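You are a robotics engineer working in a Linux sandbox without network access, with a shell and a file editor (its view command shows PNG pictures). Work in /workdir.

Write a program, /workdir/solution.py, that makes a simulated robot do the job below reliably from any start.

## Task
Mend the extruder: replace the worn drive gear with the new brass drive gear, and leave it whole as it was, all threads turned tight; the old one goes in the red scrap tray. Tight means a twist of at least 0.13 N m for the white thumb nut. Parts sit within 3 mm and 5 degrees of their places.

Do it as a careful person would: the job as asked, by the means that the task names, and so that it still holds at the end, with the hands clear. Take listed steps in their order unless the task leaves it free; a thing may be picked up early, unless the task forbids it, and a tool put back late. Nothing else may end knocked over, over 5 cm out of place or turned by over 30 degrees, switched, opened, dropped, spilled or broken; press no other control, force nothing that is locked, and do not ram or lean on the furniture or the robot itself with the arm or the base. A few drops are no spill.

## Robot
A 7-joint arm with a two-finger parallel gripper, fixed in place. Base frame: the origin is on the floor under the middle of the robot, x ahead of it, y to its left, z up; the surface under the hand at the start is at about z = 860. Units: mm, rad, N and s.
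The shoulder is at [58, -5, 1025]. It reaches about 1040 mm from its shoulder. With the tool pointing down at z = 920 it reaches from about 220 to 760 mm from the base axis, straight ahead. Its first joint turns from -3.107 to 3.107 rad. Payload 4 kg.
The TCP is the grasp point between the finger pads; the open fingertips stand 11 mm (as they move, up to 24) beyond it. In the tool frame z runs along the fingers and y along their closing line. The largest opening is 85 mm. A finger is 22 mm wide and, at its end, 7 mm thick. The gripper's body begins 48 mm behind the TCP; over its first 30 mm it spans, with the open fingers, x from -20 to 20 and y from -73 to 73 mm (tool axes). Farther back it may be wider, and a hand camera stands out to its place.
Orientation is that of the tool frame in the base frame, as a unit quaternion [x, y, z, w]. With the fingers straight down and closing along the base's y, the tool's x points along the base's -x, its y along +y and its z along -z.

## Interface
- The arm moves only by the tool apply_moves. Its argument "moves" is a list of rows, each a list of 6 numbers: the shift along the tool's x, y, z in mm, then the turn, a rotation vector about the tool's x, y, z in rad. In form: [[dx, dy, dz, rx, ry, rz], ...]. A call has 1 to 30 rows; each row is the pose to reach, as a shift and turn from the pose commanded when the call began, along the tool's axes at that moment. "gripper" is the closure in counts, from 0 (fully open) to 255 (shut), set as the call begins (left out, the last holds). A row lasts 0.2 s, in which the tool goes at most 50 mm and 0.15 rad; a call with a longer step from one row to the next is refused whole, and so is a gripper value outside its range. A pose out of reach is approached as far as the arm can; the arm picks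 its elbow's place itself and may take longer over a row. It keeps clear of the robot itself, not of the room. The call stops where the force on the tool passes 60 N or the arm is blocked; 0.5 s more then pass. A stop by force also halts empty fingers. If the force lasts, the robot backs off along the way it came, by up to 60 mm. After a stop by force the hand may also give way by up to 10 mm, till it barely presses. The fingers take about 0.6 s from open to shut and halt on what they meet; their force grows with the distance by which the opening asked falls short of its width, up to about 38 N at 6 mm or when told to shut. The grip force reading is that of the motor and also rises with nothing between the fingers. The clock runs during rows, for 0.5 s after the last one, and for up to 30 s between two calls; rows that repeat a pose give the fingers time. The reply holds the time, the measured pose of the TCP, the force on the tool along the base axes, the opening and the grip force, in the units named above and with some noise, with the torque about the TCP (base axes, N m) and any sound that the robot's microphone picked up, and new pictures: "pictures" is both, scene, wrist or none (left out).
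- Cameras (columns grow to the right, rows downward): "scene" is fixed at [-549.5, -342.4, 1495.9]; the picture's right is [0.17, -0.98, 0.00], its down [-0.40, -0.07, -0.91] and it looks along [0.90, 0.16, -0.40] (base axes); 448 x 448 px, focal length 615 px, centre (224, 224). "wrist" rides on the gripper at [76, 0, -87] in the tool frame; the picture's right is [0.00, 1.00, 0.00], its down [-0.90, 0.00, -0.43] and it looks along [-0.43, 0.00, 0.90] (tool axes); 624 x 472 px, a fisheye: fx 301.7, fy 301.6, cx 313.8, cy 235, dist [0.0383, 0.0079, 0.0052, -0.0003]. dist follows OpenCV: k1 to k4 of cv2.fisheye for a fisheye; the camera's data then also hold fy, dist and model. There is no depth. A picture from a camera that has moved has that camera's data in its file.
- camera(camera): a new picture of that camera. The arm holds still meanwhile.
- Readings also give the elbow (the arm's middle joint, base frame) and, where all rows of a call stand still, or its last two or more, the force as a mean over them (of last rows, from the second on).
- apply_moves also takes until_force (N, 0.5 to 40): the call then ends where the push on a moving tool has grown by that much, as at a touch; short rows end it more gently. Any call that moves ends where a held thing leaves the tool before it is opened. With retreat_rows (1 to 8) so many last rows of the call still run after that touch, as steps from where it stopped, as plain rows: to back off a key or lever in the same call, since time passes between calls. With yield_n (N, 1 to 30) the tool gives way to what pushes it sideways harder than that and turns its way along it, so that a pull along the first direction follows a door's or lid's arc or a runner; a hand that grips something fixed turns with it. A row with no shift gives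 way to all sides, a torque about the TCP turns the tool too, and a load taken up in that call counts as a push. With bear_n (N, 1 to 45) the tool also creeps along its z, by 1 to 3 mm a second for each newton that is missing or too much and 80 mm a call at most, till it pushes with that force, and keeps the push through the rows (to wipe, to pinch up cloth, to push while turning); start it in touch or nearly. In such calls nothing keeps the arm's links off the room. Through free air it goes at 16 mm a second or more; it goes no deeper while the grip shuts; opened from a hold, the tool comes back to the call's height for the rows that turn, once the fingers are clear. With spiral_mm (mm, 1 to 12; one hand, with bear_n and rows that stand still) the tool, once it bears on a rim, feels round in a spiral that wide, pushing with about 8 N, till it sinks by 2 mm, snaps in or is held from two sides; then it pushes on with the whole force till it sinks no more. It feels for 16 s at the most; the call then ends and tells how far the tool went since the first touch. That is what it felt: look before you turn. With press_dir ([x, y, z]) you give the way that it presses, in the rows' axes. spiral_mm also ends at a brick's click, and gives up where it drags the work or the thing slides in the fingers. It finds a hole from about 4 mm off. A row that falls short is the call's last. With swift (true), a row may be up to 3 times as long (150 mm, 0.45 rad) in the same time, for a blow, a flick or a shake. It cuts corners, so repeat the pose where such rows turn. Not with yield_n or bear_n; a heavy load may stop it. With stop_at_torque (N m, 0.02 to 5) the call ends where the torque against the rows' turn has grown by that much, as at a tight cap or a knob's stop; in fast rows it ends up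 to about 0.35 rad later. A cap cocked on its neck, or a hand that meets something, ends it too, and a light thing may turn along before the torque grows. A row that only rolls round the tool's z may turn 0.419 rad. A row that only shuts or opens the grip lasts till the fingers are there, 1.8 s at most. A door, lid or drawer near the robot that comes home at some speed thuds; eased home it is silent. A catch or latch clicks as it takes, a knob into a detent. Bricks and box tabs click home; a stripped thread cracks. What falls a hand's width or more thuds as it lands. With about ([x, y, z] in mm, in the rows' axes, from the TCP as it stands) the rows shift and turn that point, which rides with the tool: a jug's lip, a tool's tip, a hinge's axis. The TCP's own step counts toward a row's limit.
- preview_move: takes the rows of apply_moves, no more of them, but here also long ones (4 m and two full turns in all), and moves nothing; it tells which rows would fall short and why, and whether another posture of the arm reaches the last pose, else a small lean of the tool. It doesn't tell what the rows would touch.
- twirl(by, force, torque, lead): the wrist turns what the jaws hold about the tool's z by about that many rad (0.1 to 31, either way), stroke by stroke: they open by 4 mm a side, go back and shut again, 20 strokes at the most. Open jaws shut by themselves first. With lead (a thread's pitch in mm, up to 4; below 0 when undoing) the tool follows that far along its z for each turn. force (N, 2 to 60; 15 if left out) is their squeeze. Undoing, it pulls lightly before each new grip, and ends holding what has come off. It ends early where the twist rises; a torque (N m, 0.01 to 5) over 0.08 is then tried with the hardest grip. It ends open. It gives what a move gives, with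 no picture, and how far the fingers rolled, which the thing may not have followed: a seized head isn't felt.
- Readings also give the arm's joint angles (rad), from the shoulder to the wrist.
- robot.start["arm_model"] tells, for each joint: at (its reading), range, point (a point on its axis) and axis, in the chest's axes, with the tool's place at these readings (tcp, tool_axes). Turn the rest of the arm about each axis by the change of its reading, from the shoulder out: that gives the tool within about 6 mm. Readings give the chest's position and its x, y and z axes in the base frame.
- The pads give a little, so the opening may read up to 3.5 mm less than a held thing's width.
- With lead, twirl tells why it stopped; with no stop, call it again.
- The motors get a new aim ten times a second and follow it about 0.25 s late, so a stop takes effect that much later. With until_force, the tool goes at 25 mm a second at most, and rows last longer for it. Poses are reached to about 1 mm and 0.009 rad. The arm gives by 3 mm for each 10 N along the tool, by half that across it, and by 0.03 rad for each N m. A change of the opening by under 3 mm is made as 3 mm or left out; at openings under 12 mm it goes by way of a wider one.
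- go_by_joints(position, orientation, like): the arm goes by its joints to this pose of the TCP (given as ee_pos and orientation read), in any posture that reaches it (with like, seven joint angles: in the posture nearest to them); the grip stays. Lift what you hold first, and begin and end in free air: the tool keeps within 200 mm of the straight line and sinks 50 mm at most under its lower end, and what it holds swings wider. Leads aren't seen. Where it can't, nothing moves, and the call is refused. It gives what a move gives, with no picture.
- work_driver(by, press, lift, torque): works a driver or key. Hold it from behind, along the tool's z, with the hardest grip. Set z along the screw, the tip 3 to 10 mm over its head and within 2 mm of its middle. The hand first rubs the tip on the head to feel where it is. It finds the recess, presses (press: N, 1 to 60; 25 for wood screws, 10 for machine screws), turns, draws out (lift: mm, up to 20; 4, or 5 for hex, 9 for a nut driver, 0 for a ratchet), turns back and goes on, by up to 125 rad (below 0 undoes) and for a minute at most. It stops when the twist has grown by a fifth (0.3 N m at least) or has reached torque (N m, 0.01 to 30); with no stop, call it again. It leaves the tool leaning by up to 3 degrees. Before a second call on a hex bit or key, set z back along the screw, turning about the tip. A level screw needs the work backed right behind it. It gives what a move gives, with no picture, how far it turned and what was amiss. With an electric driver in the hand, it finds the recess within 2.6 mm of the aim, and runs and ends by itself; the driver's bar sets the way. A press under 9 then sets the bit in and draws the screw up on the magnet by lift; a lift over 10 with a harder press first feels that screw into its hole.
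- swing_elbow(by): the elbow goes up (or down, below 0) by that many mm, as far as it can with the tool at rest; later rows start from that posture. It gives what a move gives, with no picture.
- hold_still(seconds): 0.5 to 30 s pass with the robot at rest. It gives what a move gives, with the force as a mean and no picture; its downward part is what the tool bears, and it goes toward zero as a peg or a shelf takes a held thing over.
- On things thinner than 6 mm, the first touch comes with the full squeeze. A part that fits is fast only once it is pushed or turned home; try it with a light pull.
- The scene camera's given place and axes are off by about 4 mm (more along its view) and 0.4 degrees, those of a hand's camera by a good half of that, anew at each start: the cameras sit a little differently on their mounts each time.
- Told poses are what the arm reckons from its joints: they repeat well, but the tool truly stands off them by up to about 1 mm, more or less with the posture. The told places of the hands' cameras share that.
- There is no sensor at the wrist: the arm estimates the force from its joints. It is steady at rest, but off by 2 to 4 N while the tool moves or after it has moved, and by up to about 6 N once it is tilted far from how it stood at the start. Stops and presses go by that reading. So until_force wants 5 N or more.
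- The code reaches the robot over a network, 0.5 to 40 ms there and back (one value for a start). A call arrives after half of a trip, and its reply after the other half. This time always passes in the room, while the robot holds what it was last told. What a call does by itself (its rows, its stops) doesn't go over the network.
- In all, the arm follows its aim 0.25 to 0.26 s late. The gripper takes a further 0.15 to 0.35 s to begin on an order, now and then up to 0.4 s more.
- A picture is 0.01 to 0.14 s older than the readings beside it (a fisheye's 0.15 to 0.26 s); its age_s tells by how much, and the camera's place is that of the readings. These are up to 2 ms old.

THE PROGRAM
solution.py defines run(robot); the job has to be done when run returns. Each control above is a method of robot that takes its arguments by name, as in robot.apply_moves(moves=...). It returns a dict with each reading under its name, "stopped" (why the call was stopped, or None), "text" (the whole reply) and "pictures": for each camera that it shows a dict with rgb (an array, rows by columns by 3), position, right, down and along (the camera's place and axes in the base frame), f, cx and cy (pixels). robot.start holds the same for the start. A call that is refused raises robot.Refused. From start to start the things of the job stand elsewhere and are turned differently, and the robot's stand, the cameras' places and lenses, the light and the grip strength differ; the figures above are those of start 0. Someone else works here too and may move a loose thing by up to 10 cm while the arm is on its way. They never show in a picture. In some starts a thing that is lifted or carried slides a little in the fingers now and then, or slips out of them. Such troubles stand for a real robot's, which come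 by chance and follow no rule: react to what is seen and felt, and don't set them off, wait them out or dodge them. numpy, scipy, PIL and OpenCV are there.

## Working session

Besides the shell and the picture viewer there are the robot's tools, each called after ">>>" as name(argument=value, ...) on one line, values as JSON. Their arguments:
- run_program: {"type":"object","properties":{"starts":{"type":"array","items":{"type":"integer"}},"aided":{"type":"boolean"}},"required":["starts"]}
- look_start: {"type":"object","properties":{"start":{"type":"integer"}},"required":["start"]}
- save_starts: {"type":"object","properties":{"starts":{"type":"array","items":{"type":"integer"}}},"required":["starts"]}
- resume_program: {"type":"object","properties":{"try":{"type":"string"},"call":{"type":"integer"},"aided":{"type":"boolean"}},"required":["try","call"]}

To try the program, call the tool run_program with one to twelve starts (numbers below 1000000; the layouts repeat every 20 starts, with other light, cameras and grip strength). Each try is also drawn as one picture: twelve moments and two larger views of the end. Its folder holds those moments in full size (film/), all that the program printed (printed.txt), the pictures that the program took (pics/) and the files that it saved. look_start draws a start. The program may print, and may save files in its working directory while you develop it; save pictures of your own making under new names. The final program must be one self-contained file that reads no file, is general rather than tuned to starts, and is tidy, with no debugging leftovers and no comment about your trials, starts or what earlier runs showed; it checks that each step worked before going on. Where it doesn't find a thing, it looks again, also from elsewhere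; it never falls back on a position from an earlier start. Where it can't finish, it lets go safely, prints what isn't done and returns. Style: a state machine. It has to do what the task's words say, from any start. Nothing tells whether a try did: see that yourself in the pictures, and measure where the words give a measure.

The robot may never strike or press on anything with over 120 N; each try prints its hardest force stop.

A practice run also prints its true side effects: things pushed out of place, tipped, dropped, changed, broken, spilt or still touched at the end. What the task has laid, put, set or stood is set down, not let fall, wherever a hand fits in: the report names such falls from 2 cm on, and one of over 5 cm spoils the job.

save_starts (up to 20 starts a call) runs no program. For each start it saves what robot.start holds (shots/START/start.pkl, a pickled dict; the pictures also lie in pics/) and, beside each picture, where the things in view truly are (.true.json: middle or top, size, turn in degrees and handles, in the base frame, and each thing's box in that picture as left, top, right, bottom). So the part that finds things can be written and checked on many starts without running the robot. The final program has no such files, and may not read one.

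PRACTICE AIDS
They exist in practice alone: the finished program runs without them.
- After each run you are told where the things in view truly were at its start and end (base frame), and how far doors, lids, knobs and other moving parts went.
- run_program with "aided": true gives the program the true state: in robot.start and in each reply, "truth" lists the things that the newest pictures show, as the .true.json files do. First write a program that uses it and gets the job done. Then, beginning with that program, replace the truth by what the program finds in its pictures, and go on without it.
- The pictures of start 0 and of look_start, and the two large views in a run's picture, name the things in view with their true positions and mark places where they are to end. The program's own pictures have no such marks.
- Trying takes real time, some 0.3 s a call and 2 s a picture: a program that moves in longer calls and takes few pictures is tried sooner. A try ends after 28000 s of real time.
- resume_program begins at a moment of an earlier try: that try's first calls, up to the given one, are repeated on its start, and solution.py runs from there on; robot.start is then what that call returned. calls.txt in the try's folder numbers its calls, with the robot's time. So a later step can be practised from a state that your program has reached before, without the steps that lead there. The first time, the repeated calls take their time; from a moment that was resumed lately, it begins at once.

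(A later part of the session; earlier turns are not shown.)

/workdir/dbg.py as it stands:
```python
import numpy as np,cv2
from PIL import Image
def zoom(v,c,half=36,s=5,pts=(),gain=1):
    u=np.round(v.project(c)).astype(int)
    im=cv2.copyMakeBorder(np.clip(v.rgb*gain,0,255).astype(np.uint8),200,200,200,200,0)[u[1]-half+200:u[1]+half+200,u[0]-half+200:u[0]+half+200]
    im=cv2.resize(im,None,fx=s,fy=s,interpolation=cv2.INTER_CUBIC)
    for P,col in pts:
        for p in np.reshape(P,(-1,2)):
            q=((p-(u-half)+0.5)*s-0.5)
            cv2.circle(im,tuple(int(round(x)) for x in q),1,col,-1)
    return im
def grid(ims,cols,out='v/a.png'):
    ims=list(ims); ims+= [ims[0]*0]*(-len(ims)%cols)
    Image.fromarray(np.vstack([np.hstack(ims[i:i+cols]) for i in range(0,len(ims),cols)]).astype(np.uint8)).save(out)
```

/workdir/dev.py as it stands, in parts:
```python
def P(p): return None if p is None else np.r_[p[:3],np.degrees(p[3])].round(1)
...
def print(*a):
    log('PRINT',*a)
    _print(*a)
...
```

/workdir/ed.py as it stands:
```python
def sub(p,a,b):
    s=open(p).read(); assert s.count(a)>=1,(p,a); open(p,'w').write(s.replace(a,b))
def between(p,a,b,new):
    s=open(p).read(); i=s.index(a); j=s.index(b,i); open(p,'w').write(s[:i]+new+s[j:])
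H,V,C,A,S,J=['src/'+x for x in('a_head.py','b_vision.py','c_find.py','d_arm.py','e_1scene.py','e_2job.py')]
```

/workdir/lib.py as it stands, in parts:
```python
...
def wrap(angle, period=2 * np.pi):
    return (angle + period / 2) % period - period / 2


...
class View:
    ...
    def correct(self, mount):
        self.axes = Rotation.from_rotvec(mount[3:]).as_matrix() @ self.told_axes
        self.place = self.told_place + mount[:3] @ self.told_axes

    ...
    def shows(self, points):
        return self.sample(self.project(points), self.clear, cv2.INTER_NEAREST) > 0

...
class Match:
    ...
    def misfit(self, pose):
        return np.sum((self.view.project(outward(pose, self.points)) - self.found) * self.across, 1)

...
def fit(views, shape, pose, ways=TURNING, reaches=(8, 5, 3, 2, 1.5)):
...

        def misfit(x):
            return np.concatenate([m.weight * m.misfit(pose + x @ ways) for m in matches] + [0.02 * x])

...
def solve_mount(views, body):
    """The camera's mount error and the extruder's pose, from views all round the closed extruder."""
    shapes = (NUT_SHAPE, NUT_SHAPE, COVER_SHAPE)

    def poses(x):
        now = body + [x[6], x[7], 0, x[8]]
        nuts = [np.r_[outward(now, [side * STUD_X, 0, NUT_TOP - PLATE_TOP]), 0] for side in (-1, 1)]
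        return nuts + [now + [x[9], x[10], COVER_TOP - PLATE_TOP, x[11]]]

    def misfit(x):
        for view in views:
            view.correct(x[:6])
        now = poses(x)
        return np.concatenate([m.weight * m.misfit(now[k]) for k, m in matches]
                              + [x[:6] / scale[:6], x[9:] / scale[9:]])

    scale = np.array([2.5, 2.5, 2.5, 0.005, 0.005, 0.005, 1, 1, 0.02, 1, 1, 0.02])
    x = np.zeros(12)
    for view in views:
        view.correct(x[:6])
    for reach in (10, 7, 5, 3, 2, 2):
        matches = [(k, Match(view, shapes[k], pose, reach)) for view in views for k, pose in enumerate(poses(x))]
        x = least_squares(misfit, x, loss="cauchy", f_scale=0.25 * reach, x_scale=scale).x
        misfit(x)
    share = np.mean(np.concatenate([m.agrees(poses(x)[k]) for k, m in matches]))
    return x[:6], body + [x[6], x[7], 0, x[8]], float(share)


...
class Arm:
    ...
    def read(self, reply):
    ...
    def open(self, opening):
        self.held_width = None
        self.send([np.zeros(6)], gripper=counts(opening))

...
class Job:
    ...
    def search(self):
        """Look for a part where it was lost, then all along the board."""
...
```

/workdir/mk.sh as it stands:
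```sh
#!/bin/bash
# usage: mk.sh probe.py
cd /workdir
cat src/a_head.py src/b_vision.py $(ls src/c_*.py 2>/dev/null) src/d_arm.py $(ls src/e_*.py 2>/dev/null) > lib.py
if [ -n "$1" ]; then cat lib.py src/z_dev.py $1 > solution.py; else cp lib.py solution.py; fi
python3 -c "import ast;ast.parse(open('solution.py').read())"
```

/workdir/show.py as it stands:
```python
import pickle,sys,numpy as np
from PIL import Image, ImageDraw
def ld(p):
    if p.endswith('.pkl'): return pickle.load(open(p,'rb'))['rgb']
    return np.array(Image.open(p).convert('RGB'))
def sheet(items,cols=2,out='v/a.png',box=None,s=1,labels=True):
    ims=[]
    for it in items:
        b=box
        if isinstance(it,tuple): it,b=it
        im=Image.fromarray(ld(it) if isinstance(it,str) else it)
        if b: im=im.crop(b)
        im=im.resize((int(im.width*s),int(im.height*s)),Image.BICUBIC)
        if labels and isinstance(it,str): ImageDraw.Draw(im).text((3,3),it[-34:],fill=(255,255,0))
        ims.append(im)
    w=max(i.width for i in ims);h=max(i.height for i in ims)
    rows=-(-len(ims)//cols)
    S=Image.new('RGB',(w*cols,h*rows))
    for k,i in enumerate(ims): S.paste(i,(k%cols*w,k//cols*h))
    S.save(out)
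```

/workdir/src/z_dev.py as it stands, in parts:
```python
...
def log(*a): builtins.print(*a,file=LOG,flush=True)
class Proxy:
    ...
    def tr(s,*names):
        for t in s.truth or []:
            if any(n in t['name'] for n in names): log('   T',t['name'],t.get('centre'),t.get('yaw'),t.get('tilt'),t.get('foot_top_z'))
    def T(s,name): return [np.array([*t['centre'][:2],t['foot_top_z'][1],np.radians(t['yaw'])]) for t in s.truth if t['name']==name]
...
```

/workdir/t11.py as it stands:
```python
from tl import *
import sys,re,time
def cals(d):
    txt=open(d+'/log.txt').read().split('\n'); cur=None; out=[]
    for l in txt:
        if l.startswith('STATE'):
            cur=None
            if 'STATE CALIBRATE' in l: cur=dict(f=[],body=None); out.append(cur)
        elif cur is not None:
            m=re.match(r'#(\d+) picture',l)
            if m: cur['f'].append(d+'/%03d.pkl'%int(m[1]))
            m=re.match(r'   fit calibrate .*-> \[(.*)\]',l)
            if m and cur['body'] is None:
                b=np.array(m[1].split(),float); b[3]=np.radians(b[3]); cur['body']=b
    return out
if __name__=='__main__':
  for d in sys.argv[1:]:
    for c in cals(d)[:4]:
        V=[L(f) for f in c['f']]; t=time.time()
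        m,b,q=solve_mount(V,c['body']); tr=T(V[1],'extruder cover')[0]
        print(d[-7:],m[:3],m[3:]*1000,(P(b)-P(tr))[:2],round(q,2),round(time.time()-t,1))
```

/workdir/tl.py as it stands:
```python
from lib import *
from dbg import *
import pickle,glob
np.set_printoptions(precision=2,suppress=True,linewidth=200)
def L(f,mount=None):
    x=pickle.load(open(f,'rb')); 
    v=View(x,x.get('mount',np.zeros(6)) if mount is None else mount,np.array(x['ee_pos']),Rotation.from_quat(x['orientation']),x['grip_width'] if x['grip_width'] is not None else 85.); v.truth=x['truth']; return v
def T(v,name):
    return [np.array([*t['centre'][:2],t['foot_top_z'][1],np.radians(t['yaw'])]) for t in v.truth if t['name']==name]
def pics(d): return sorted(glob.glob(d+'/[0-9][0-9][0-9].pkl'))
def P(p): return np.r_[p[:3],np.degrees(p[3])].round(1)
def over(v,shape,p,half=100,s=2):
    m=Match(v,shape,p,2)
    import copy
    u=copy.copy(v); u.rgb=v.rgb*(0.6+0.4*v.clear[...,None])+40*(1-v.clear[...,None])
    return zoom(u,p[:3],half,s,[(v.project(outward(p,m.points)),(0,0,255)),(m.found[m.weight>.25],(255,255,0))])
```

```bash
cd /workdir && python3 - <<'E'
from ed import *
sub(V,'''                              + [x[:6] / scale[:6], x[9:] / scale[9:]])
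''','''                              + [priors * x / scale])
''')
sub(V,'''    x = np.zeros(12)
    for view in views:''','''    priors = np.array([1, 1, 1, 3, 3, 3, 0, 0, 0, 1, 1, 1.0])
    x = np.zeros(12)
    for view in views:''')
sub(V,'''        x = least_squares(misfit, x, loss="cauchy", f_scale=0.25 * reach, x_scale=scale).x
''','''        x = least_squares(misfit, x, args=(0.25 * reach,), x_scale=scale).x
''')
between(V,"    def misfit(x):\n        for view in views:","    scale = np.array([2.5",'''    def misfit(x, spread):
        for view in views:
            view.correct(x[:6])
        now = poses(x)
        errors = np.concatenate([m.weight * m.misfit(now[k]) for k, m in matches])
        return np.r_[np.sign(errors) * spread * np.sqrt(np.log1p((errors / spread) ** 2)), priors * x / scale]

''')
sub(V,"        misfit(x)\n","        misfit(x, 1.0)\n")
E
./mk.sh dev.py; cat > t12.py <<'E'
from t11 import *
for d in sys.argv[1:]:
    f=pics(d)
    for c in cals(d)[:4]:
        k=f.index(c['f'][0]); 
        for extra in (0,3):
            V=[L(x) for x in f[k-extra:k]+c['f']]; t=time.time()
            m,b,q=solve_mount(V,c['body']); tr=T(V[-1],'extruder cover')[0]
            print(d[-7:] if not extra else ' | ',m[:3].round(1),(m[3:]*1000).round(0),(P(b)-P(tr))[:2],round(np.degrees(wrap(b[3]-tr[3])),1),round(q,2),end='\n' if extra else '')
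E
python3 t12.py runs/016_start*
```

```text
_start1 [-0.4  0.7 -1. ] [1. 0. 0.] [-0.7  0.2] 0.2 0.74 |  [-0.4  0.6 -0.9] [ 2. -0.  0.] [-0.7  0.2] 0.2 0.74
_start1 [-0.2  0.8 -1. ] [0. 1. 1.] [-0.7  0.2] 0.2 0.73 |  [-0.3  0.6 -0.9] [1. 1. 0.] [-0.7  0.3] 0.2 0.73
_start1 [-0.3  1.  -1. ] [-0.  0.  0.] [-0.6  0.2] 0.1 0.74 |  [-0.4  0.8 -1. ] [ 1. -0. -0.] [-0.6  0.2] 0.1 0.73
start20 [ 1.6  0.4 -5.9] [ 3. -7. -3.] [-0.6 -1.1] 0.1 0.75 |  [ 1.4  0.4 -6. ] [ 3. -8. -2.] [-0.6 -1.1] 0.2 0.75
start23 [-0.1  1.6 -2.6] [ 1. -3. -1.] [0.4 0.9] -0.4 0.71 |  [-0.1  1.4 -2.5] [ 2. -3.  2.] [0.4 0.9] -0.2 0.71
start23 [ 0.1  1.5 -2.6] [ 2. -2. -1.] [0.4 0.8] -0.4 0.71 |  [-0.2  1.6 -2.6] [ 2. -3.  1.] [0.4 0.8] -0.2 0.72
start23 [-0.   1.6 -2.6] [ 2. -2. -1.] [0.4 1. ] -0.4 0.71 |  [-0.1  1.4 -2.5] [ 2. -2.  2.] [0.4 1. ] -0.2 0.71
start23 [ 0.3  1.5 -2.6] [2. 0. 0.] [0.4 0.9] -0.3 0.69 |  [-0.2  1.3 -2.6] [ 3. -3.  1.] [0.4 0.9] -0.3 0.7
start26 [ 1.3 -0.4 -1.1] [0. 0. 0.] [ 0.2 -1. ] 0.6 0.74 |  [ 1.7 -0.4 -1.1] [ 0.  3. -2.] [ 0.2 -1. ] 0.4 0.74
start26 [ 1.9 -0.3 -1.2] [0. 4. 2.] [ 0.2 -1.1] 0.6 0.74 |  [ 2.1 -0.3 -1.1] [ 0.  5. -1.] [ 0.2 -1.1] 0.5 0.74
start26 [ 1.2 -0.1 -1.2] [-1.  0.  0.] [ 0.3 -1.1] 0.5 0.74 |  [ 1.6 -0.1 -1.2] [-1.  2. -3.] [ 0.3 -1.1] 0.3 0.74
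start32 [0.7 0.8 3.7] [0. 2. 1.] [ 0.7 -0.4] 0.1 0.74 |  [0.7 0.8 3.7] [-0.  2.  5.] [ 0.7 -0.4] 0.3 0.75
start32 [0.8 1.  3.7] [-1.  3.  1.] [ 0.7 -0.5] 0.2 0.74 |  [0.5 1.  3.6] [-0.  1.  4.] [ 0.7 -0.5] 0.3 0.74
start35 [0.6 0.6 0.8] [ 1. -1. -1.] [-0.5 -0.2] 0.1 0.74 |  [0.3 0.2 0.9] [ 4. -3. -1.] [-0.5 -0.2] 0.2 0.75
start35 [0.6 0.2 0.9] [ 3. -2. -1.] [-0.4 -0.1] 0.1 0.74 |  [0.3 0.1 0.9] [ 3. -3.  0.] [-0.4 -0.1] 0.2 0.75
start38 [ 1.8 -1.   0.4] [-0. -2. -1.] [0.2 0.7] -0.3 0.75 |  [ 1.7 -1.2  0.4] [ 1. -3.  3.] [0.2 0.8] -0.1 0.76
start38 [ 2.1 -0.7  0.4] [-1. -1. -0.] [0.3 0.7] -0.4 0.76 |  [ 1.7 -0.7  0.4] [-1. -3.  2.] [0.3 0.7] -0.2 0.77
start38 [ 2.1 -0.9  0.1] [-1. -0. -0.] [ 3.5 -3.1] -8.2 0.53 |  [ 2.  -1.1  0.1] [ 0. -1.  3.] [ 3.4 -3.1] -8.1 0.56
start38 [0.3 1.4 1.7] [ 1. -0. -0.] [ 6.2 -2.2] -6.3 0.2 |  [ 2.1 -1.3  0.3] [ 1. -1.  3.] [ 3.4 -3.2] -8.3 0.56
_start4 [-0.1 -2.6 -0.1] [0. 2. 1.] [0.5 0. ] -0.5 0.75 |  [-0.3 -2.7 -0.1] [1. 0. 0.] [0.5 0. ] -0.5 0.76
```

```bash
cd /workdir && grep -n -B7 -A3 "slipped" runs/016_start26/log.txt | sed 's/ q37 [-0-9.]* [-0-9.]*//; s/ypr//; s/Tz [-0-9.]*//' | cut -c1-230; grep -h "STATE PUT_ON\|fit put_on" runs/016_start{20,26}/log.txt | cut -c1-110 | awk 'NR<=40' | grep -v "  923\. .*->" ; python3 - <<'E'
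from tl import *
from show import sheet
f=[x for x in pics('runs/016_start32') if int(x[-7:-4])>186]
g=[x for x in pics('runs/016_start26')]
for x in f[:8]:
    v=L(x); print(x,v.tcp,[(t['centre'],t['yaw'],t['tilt']) for t in v.truth if 'worn' in t['name']])
sheet(f[:6],3,s=0.8)
E
```

```text
308-#194 mv {until_force:6.0,n:10,end:[-0.02,-0.04,16.5,0.0,0.0,0.0]} | t 683.2 p [418.3, -206.8, 896.4]  [-135.     0.4   -0.2] F [0.1, -0.4, -0.2]  w 33.6 0.1 
309-#195 mv {gripper:255,n:1,end:[0.0,0.0,0.0,0.0,0.0,0.0]} | t 684.4 p [418.4, -207.9, 896.7]  [-135.     0.4   -0.2] F [0.19, -0.55, -0.07]  w 19.6 39.4 
310-#196 hold  | t 685.4 p [418.3, -207.9, 896.7]  [-135.     0.4   -0.2] F [0.4, -0.69, -0.06]  w 19.6 39.3 
311-#197 picture
312-   fit best [ 418.5 -207.7  885.  -135.1] -> [ 418.5 -208.1  885.  -135.1] 0.81
313-STATE PUT_ON brass gear t 685.4 call 197 grasp [  0.    0.2 -11.7  -0.5] pose None body [ 554.4 -153.6  923.   224.2]
314-#198 mv {n:2,end:[0.25,-0.1,-31.3,0.0,0.0,0.0]} | t 686.5 p [418.5, -207.4, 928.0]  [-135.     0.2   -0.3] F [-0.2, 1.0, -0.5]  w 0.0 32.2 stopped in row 2: the held thing left the tool; the commanded pose is now the measured 
315:PRINT PUT_ON, brass gear: it slipped out of the fingers
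316-STATE RECOVER brass gear t 686.5 call 198 grasp [  0.    0.2 -11.7  -0.5] pose None body [ 554.4 -153.6  923.   224.2]
317-#199 mv {gripper:155,n:1,end:[0.0,0.0,0.0,0.0,0.0,0.0]} | t 687.6 p [418.5, -207.4, 928.0]  [-135.     0.2   -0.3] F [-0.16, 0.95, -0.51]  w 32.8 0.0 
318-#200 mv {n:3,end:[0.31,-0.35,-74.0,0.0,0.0,0.0]} | t 688.7 p [418.2, -206.8, 1002.6]  [-135.     0.2   -0.2] F [0.1, -0.8, -1.4]  w 32.8 0.1 
STATE PUT_ON brass gear t 589.9 call 140 grasp [ -0.6  -0.1 -11.5  -1.2] pose None body [ 613.6 -139.2  923.  
   fit put_on [ 619.2 -130.6  963.8 -123.8] -> [ 619.2 -130.6  963.9 -123.8] 0.88
STATE PUT_ON cover t 614.8 call 163 grasp [  0.3  -0.5 -16.1   0.1] pose None body [ 613.6 -138.9  923.   236.
   fit put_on [ 613.1 -139.4  974.1 -123.7] -> [ 613.1 -139.4  974.5 -123.7] 0.81
STATE PUT_ON first thumb nut t 647.8 call 198 grasp [ -0.1  -0.5 -14.    0. ] pose None body [ 613.5 -139.1  9
   fit put_on [ 633.2 -110.   978.5 -124.1] -> [ 633.2 -110.   978.1 -124.1] 0.71
STATE PUT_ON second thumb nut t 867.4 call 256 grasp [  0.3  -0.4 -14.7   0. ] pose None body [ 614.5 -138.7  
   fit put_on [ 593.6 -168.6  979.3 -123.4] -> [ 593.6 -168.6  979.7 -123.4] 0.76
STATE PUT_ON brass gear t 685.4 call 197 grasp [  0.    0.2 -11.7  -0.5] pose None body [ 554.4 -153.6  923.  
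STATE PUT_ON brass gear t 711.2 call 221 grasp [  0.5   0.  -11.    0.3] pose None body [ 554.4 -153.6  923.  
   fit put_on [ 560.5 -147.   963.4 -135.7] -> [ 560.5 -147.   963.  -135.7] 0.79
STATE PUT_ON cover t 737.5 call 247 grasp [  0.4   0.1 -16.5   0.2] pose None body [ 554.6 -153.8  923.   224.
   fit put_on [ 555.2 -153.1  973.5 -135.5] -> [ 555.2 -153.1  974.2 -135.5] 0.88
STATE PUT_ON first thumb nut t 767.8 call 280 grasp [  0.1   0.1 -15.3   0. ] pose None body [ 554.3 -153.4  9
   fit put_on [ 580.9 -128.2  978.6 -136.1] -> [ 580.9 -128.2  978.6 -136.1] 0.77
STATE PUT_ON second thumb nut t 981.3 call 329 grasp [  0.5   0.2 -14.3   0. ] pose None body [ 554.8 -153.2  
   fit put_on [ 529.  -179.1  979.  -136.2] -> [ 529.  -179.1  979.6 -136.2] 0.63
runs/016_start32/191.pkl [ 504.   -64.4 1001.8] [([595.0, -88.0, 879.0], -120.0, 90)]
runs/016_start32/194.pkl [ 402.4 -216.1 1001.7] [([595.0, -88.0, 879.0], -120.0, 90)]
runs/016_start32/197.pkl [ 568.4    6.5 1003.2] [([595.0, -88.0, 879.0], -120.0, 90)]
runs/016_start32/200.pkl [ 561.5  -97.6 1001.8] [([595.0, -88.0, 879.0], -120.0, 90)]
runs/016_start32/203.pkl [ 596.1  -62.  1052.2] [([595.0, -88.0, 879.0], -120.0, 90)]
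runs/016_start32/206.pkl [ 546.1   19.9 1062.1] [([595.0, -88.0, 879.0], -120.0, 90)]
runs/016_start32/209.pkl [ 338.1 -210.8 1001.8] [([595.0, -88.0, 879.0], -120.0, 90)]
runs/016_start32/213.pkl [411.7 -81.2 976.4] [([595.0, -88.0, 879.0], -120.0, 90)]
```

View /workdir/v/a.png

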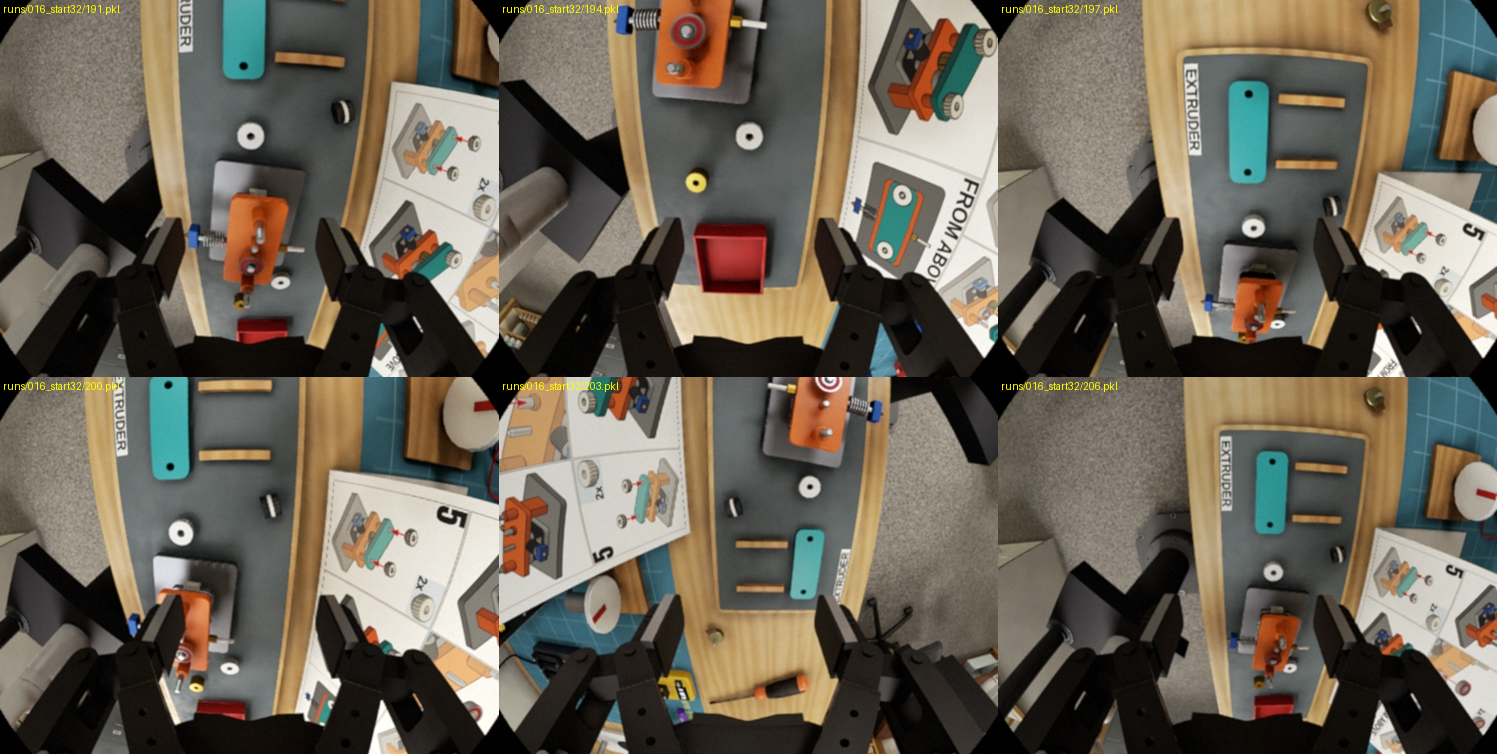

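```bash
cd /workdir && cat > an.py <<'E'
import re,sys,numpy as np
for d in sys.argv[1:]:
    L=open(d+'/log.txt').read().split('\n'); st=None; out=[]
    for i,l in enumerate(L):
        m=re.match(r'STATE (\w+) (.*?) t ([\d.]+) call (\d+) grasp (None|\[.*?\])',l)
        if m: st=m[1]; part=m[2]; g=None if m[5]=='None' else float(m[5][1:-1].split()[2]); continue
        if st in('PARK','SCRAP') and re.search(r'gripper:1\d\d',l):
            z=float(re.search(r' p \[(.*?)\]',l)[1].split(',')[2]); h=13 if 'nut' in part else 8 if 'cover' in part else 16
            out.append('%s %.1f'%(part[:3],z+g-h-(869 if st=='PARK' else 873)))
        if st=='PUT_ON' and 'spiral' in l: out.append('%s spiral'%part[:3])
        m=re.match(r'   height (.*) (\S+)',l)
        if m: out.append('h:%s %.1f'%(m[1][:3],float(m[2])))
    print(d[-7:],' | '.join(out))
E
python3 an.py runs/016_start*; awk '/STATE PUT_ON first/,/STATE PICK_UP second/' runs/016_start35/log.txt | sed 's/ q37 [-0-9.]* [-0-9.]*//; s/ypr//' | grep -v "hold \|fit best" | cut -c1-200; python3 - <<'E'
from tl import *
f=pics('runs/016_start4'); ims=[]
for x in f:
    v=L(x)
    for p in T(v,'white thumb nut'):
        s=v.place-p[:3]; d=np.linalg.norm(s); el=np.degrees(np.arcsin(s[2]/d))
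        if d<175 and el<52 and v.shows(p[None,:3]-[0,0,6]).all(): ims.append((el,zoom(v,p[:3]-[0,0,6],42,3)))
ims.sort(key=lambda a:a[0]); print([round(a[0]) for a in ims])
grid([a[1] for a in ims[:10]],5)
E
```

```text
_start1 h:fir -0.0 | fir -0.6 | h:sec 0.5 | sec -0.5 | cov -0.6 | wor -0.1 | h:bra -0.0 | h:cov -0.1 | h:fir -0.0 | h:sec -0.2 | h:cov 0.1 | h:fir -0.1 | h:sec -0.4
start20 h:fir -0.7 | fir 1.0 | h:sec -0.6 | sec 0.7 | cov -0.1 | wor 0.3 | h:bra -0.2 | h:cov 0.0 | h:fir -0.5 | h:sec -0.6 | h:cov -0.1 | h:fir -0.8 | h:sec -0.8
start23 h:fir -0.1 | fir 3.6 | h:sec 0.1 | sec 2.1 | cov 0.1 | wor 0.1 | h:bra -1.0 | h:cov 1.0 | h:fir -0.1 | h:sec 0.0 | h:cov -0.0 | h:fir 0.3 | h:sec -0.0
start26 h:fir 0.0 | fir 0.3 | h:sec -0.2 | sec -1.1 | cov 1.9 | wor -0.1 | h:bra 0.4 | h:cov -0.5 | h:fir -0.5 | h:sec -0.3 | h:cov -1.0 | h:fir -0.1 | h:sec -0.2
start32 h:fir -0.3 | fir 1.1 | h:sec -0.2 | sec 2.6 | cov -0.3 | wor 7.0
start35 h:fir -0.8 | fir 0.6 | h:sec -0.4 | sec 1.3 | cov 0.3 | wor 2.7 | h:bra -0.2 | h:cov 0.4 | h:fir -0.6 | h:sec -0.8 | h:cov -0.6 | h:fir -0.6 | h:sec -0.9
start38 
_start4 h:fir -0.1 | fir 2.7 | h:sec -0.3 | sec 0.9 | cov 0.0 | wor 6.6 | h:bra 0.4 | h:cov 0.7 | h:fir -0.1 | h:sec -0.0 | h:cov 0.4 | h:fir -0.1 | h:sec -0.2
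STATE PUT_ON first thumb nut t 707.8 call 239 grasp [  0.3  -0.1 -14.    0. ] pose None body [ 560.4 -146.6  923.   217.3]
#240 mv {n:2,end:[0.0,0.0,-32.4,0.0,0.0,0.0]} | t 708.7 p [518.4, -236.6, 928.4]  [-136.2    0.     0. ] F [-2.1, 0.7, -4.2] Tz -0.19 w 22.7 36.6 
#241 mv {n:1,end:[7.63,-1.8,-0.1,0.0,0.0,0.01]} | t 709.5 p [522.7, -230.2, 928.6]  [-136.2   -0.1   -0. ] F [-0.3, 0.6, -1.0] Tz 0.08 w 22.7 36.9 
#242 mv {n:3,end:[-0.13,-0.05,-68.9,0.0,0.0,0.0]} | t 710.7 p [522.3, -229.5, 997.9]  [-136.2    0.     0. ] F [-0.5, 0.6, -2.7] Tz -0.04 w 22.7 36.3 
#243 mv {n:4,end:[120.9,-29.28,0.4,0.0,0.0,0.11]} | t 712.0 p [590.2, -124.8, 996.0]  [-142.9   -0.3   -0.1] F [-0.4, 0.4, -1.9] Tz -0.12 w 22.7 36.7 
#244 mv {n:1,end:[-0.63,-0.62,3.0,-0.0,0.01,-0.0]} | t 713.5 p [589.2, -124.8, 992.9]  [-142.8    0.3    0.2] F [-0.7, 0.9, -0.3] Tz -0.05 w 22.7 36.8 
#246 picture
   fit put_on [ 588.9 -124.9  979.1 -142.8] -> [ 588.9 -124.9  978.9 -142.8] 0.79
   fit put_on [ 560.4 -146.6  923.   217.3] -> [ 560.8 -147.   923.   218. ] 0.72
#247 mv {n:1,end:[0.14,-0.03,2.93,0.0,-0.01,-0.0]} | t 716.0 p [589.0, -124.6, 990.8]  [-142.8   -0.1   -0.1] F [-0.6, 0.5, -0.8] Tz -0.23 w 22.7 36.5 
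#248 mv {until_force:6.0,n:7,end:[0.01,0.03,11.33,0.0,0.0,0.0]} | t 717.9 p [589.5, -124.6, 981.7]  [-142.8   -0.1   -0.1] F [-1.7, 0.6, 2.8] Tz 0.15 w 22.4 36.8 
STATE SCREW_DOWN first thumb nut t 717.9 call 248 grasp [  0.3  -0.1 -14.2   0. ] pose None body [ 560.4 -146.6  923.   217.3]
#249 twirl {by:31,force:20,torque:0.2,lead:1.0} | t 780.6 p [588.8, -124.4, 978.7]  [-22.7  -0.4   0.3] F [-0.53, 0.13, -1.21] Tz 0.03 w 34.4 0.1 fingers rolled: 16.755 ; strokes: 6
#250 twirl {by:31,force:20,torque:0.2,lead:1.0} | t 851.2 p [589.5, -124.1, 978.1]  [-22.6  -0.9  -0.6] F [-0.18, 1.61, -2.83] Tz -0.03 w 34.4 0.0 fingers rolled: 15.708 ; strokes: 6
#251 twirl {by:31,force:20,torque:0.2,lead:1.0} | t 889.3 p [589.6, -124.1, 977.3]  [80.6  0.8 -0.7] F [1.02, 1.12, -2.93] Tz -0.07 w 34.4 0.0 fingers rolled: 5.166 ; strokes: 4 ; stopped: the twist a
#252 mv {gripper:146,n:1,end:[0.0,0.0,0.0,0.0,0.0,0.0]} | t 890.5 p [589.6, -124.1, 977.3]  [80.6  0.8 -0.7] F [0.94, 1.04, -2.94] Tz -0.08 w 37.1 0.0 
#253 mv {n:1,end:[0.33,-0.31,-24.7,0.0,0.0,0.0]} | t 891.2 p [589.4, -123.9, 1001.3]  [80.7  0.7 -0.6] F [-1.3, 2.3, -2.3] Tz 0.04 w 37.1 0.0 
#254 mv {gripper:117,n:19,end:[41.61,38.72,-0.63,0.01,-0.02,-2.38]} | t 895.5 p [544.7, -158.7, 1002.3]  [-143.     0.2    0.4] F [-0.9, 1.4, -2.3] Tz -0.07 w 46.4 0.0 
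#256 picture
   fit locate_extruder [ 560.4 -146.6  923.   217.3] -> [ 561.4 -146.2  923.   217.5] 0.74
#257 mv {gripper:146,n:2,end:[56.77,-0.37,0.14,0.01,-0.0,-0.01]} | t 897.5 p [589.7, -124.2, 1002.3]  [-142.7   -0.1   -0.3] F [0.2, 1.4, -2.1] Tz -0.04 w 36.5 0.0 
#258 mv {n:1,end:[0.16,0.25,6.3,-0.01,0.0,-0.0]} | t 898.2 p [589.7, -123.9, 996.6]  [-142.2    0.1    0.4] F [1.0, 0.9, -2.1] Tz 0.07 w 36.5 0.0 
#260 picture
   fit height_over_seat [ 561.4 -146.2  923.   217.5] -> [ 561.2 -146.6  923.   217.6] 0.78
   height first thumb nut -0.5911102078827071
STATE TIGHTEN first thumb nut t 899.2 call 260 grasp [  0.3  -0.1 -14.2   0. ] pose None body [ 561.2 -146.6  923.   217.6]
#261 mv {n:1,end:[0.0,0.0,0.0,0.0,0.0,-0.04]} | t 900.0 p [589.7, -123.6, 996.4]  [-140.5    0.2    0.4] F [-1.2, -0.5, -1.7] Tz -0.14 w 36.5 0.1 
#262 mv {n:1,end:[0.0,0.0,0.0,0.0,0.0,-0.04]} | t 900.7 p [589.7, -123.7, 996.4]  [-138.5    0.2    0.4] F [-0.7, 0.6, -1.2] Tz 0.07 w 36.5 0.2 
#263 mv {n:1,end:[0.0,0.0,0.0,0.0,0.0,-0.04]} | t 901.4 p [589.7, -124.8, 996.4]  [-136.3    0.2    0.4] F [-0.1, 1.7, -1.4] Tz 0.0 w 36.5 0.1 
#264 mv {n:1,end:[0.0,0.0,0.0,0.0,0.0,-0.04]} | t 902.1 p [589.8, -124.3, 996.4]  [-134.5    0.2    0.3] F [-0.3, 1.5, -2.7] Tz -0.15 w 36.5 0.0 
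#265 mv {n:1,end:[0.0,0.0,0.0,0.0,0.0,-0.04]} | t 902.8 p [589.8, -124.3, 996.3]  [-132.1    0.2    0.5] F [-0.9, 0.2, -2.0] Tz -0.05 w 36.5 0.1 
#266 mv {n:1,end:[0.0,0.0,0.0,0.0,0.0,-0.04]} | t 903.6 p [590.0, -124.1, 996.3]  [-130.4    0.2    0.4] F [-0.1, 0.2, -2.1] Tz -0.22 w 36.5 0.0 
#267 mv {n:1,end:[0.0,0.0,0.0,0.0,0.0,-0.04]} | t 904.3 p [590.0, -124.1, 996.2]  [-128.4    0.2    0.4] F [-2.4, 0.5, -2.3] Tz -0.08 w 36.5 0.1 
#268 mv {n:1,end:[0.0,0.0,0.0,0.0,0.0,-0.04]} | t 905.0 p [590.0, -124.0, 996.2]  [-126.4    0.2    0.4] F [-0.9, 1.1, -2.2] Tz 0.08 w 36.5 0.0 
#269 mv {n:1,end:[-0.69,0.13,6.2,0.01,-0.0,-0.0]} | t 905.7 p [589.2, -125.2, 990.1]  [-126.4   -0.1   -0.1] F [0.1, 1.9, -0.9] Tz -0.08 w 36.5 0.1 
#270 mv {n:1,end:[0.47,0.06,0.06,-0.0,0.0,-0.0]} | t 906.4 p [590.3, -124.2, 990.0]  [-126.4   -0.1   -0.1] F [0.7, 1.6, -1.3] Tz 0.01 w 36.5 0.1 
#271 mv {n:1,end:[-0.41,-0.11,0.0,-0.0,0.0,-0.0]} | t 907.1 p [590.3, -124.3, 989.9]  [-126.4   -0.1   -0.1] F [0.7, 1.6, -1.3] Tz -0.01 w 36.5 0.1 
#272 mv {n:1,end:[-0.36,-0.15,-0.06,-0.0,0.0,-0.0]} | t 907.8 p [589.1, -125.4, 990.1]  [-126.4   -0.1   -0.1] F [0.3, 1.3, -1.8] Tz -0.06 w 36.5 0.0 
#273 mv {until_force:6.0,n:8,end:[0.02,0.01,13.6,0.0,0.0,0.0]} | t 910.0 p [589.2, -125.0, 976.0]  [-126.4   -0.1   -0.1] F [0.2, 0.9, -1.3] Tz 0.04 w 36.5 0.0 
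#274 mv {gripper:255,n:1,end:[0.0,0.0,0.0,0.0,0.0,0.0]} | t 911.3 p [589.4, -125.1, 976.0]  [-126.4   -0.1   -0.1] F [0.24, 0.63, -1.18] Tz 0.09 w 22.7 37.2 
#275 mv {n:1,end:[0.0,0.0,0.0,0.0,0.0,0.04]} | t 912.0 p [589.4, -125.0, 976.0]  [-127.5   -0.3    0. ] F [0.0, 1.3, -1.1] Tz 0.26 w 22.7 37.2 
#276 mv {n:1,end:[0.0,0.0,0.0,0.0,0.0,0.04]} | t 912.7 p [589.3, -125.0, 976.0]  [-129.8   -0.3    0. ] F [1.1, 0.9, -1.4] Tz 0.38 w 22.7 36.9 
#277 mv {n:1,end:[0.0,0.0,0.0,0.0,0.0,0.04]} | t 913.4 p [589.3, -125.0, 976.0]  [-131.9   -0.1   -0. ] F [0.4, 1.4, -1.0] Tz 0.19 w 22.7 36.9 
#278 mv {n:1,end:[0.0,0.0,0.0,0.0,0.0,0.04]} | t 914.1 p [589.2, -125.1, 976.0]  [-133.8   -0.1   -0. ] F [-0.1, 0.5, -0.7] Tz 0.14 w 22.7 37.0 
#279 mv {gripper:146,n:1,end:[0.0,0.0,0.0,0.0,0.0,0.0]} | t 915.2 p [589.2, -125.2, 976.0]  [-134.4   -0.2   -0.1] F [-0.51, 0.54, -0.81] Tz 0.05 w 36.8 0.1 
#280 mv {n:2,end:[-0.1,-0.04,-26.0,0.0,0.0,0.0]} | t 916.2 p [589.3, -125.4, 1002.6]  [-134.4   -0.1   -0. ] F [-0.1, 1.8, -3.4] Tz -0.18 w 36.8 0.0 
PRINT first thumb nut: tight at 0.30 N m
STATE CHOOSE first thumb nut t 916.2 call 280 grasp [ -0.6   0.  -14.  -15.9] pose None body [ 561.2 -146.6  923.   217.6]
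STATE PICK_UP second thumb nut t 916.2 call 280 grasp [ -0.6   0.  -14.  -15.9] pose [ 624.3  -68.4  882.  -180. ] body [ 561.2 -146.6  923.   217.6]
[40, 44, 45, 46, 48, 49, 50, 50, 51]
```

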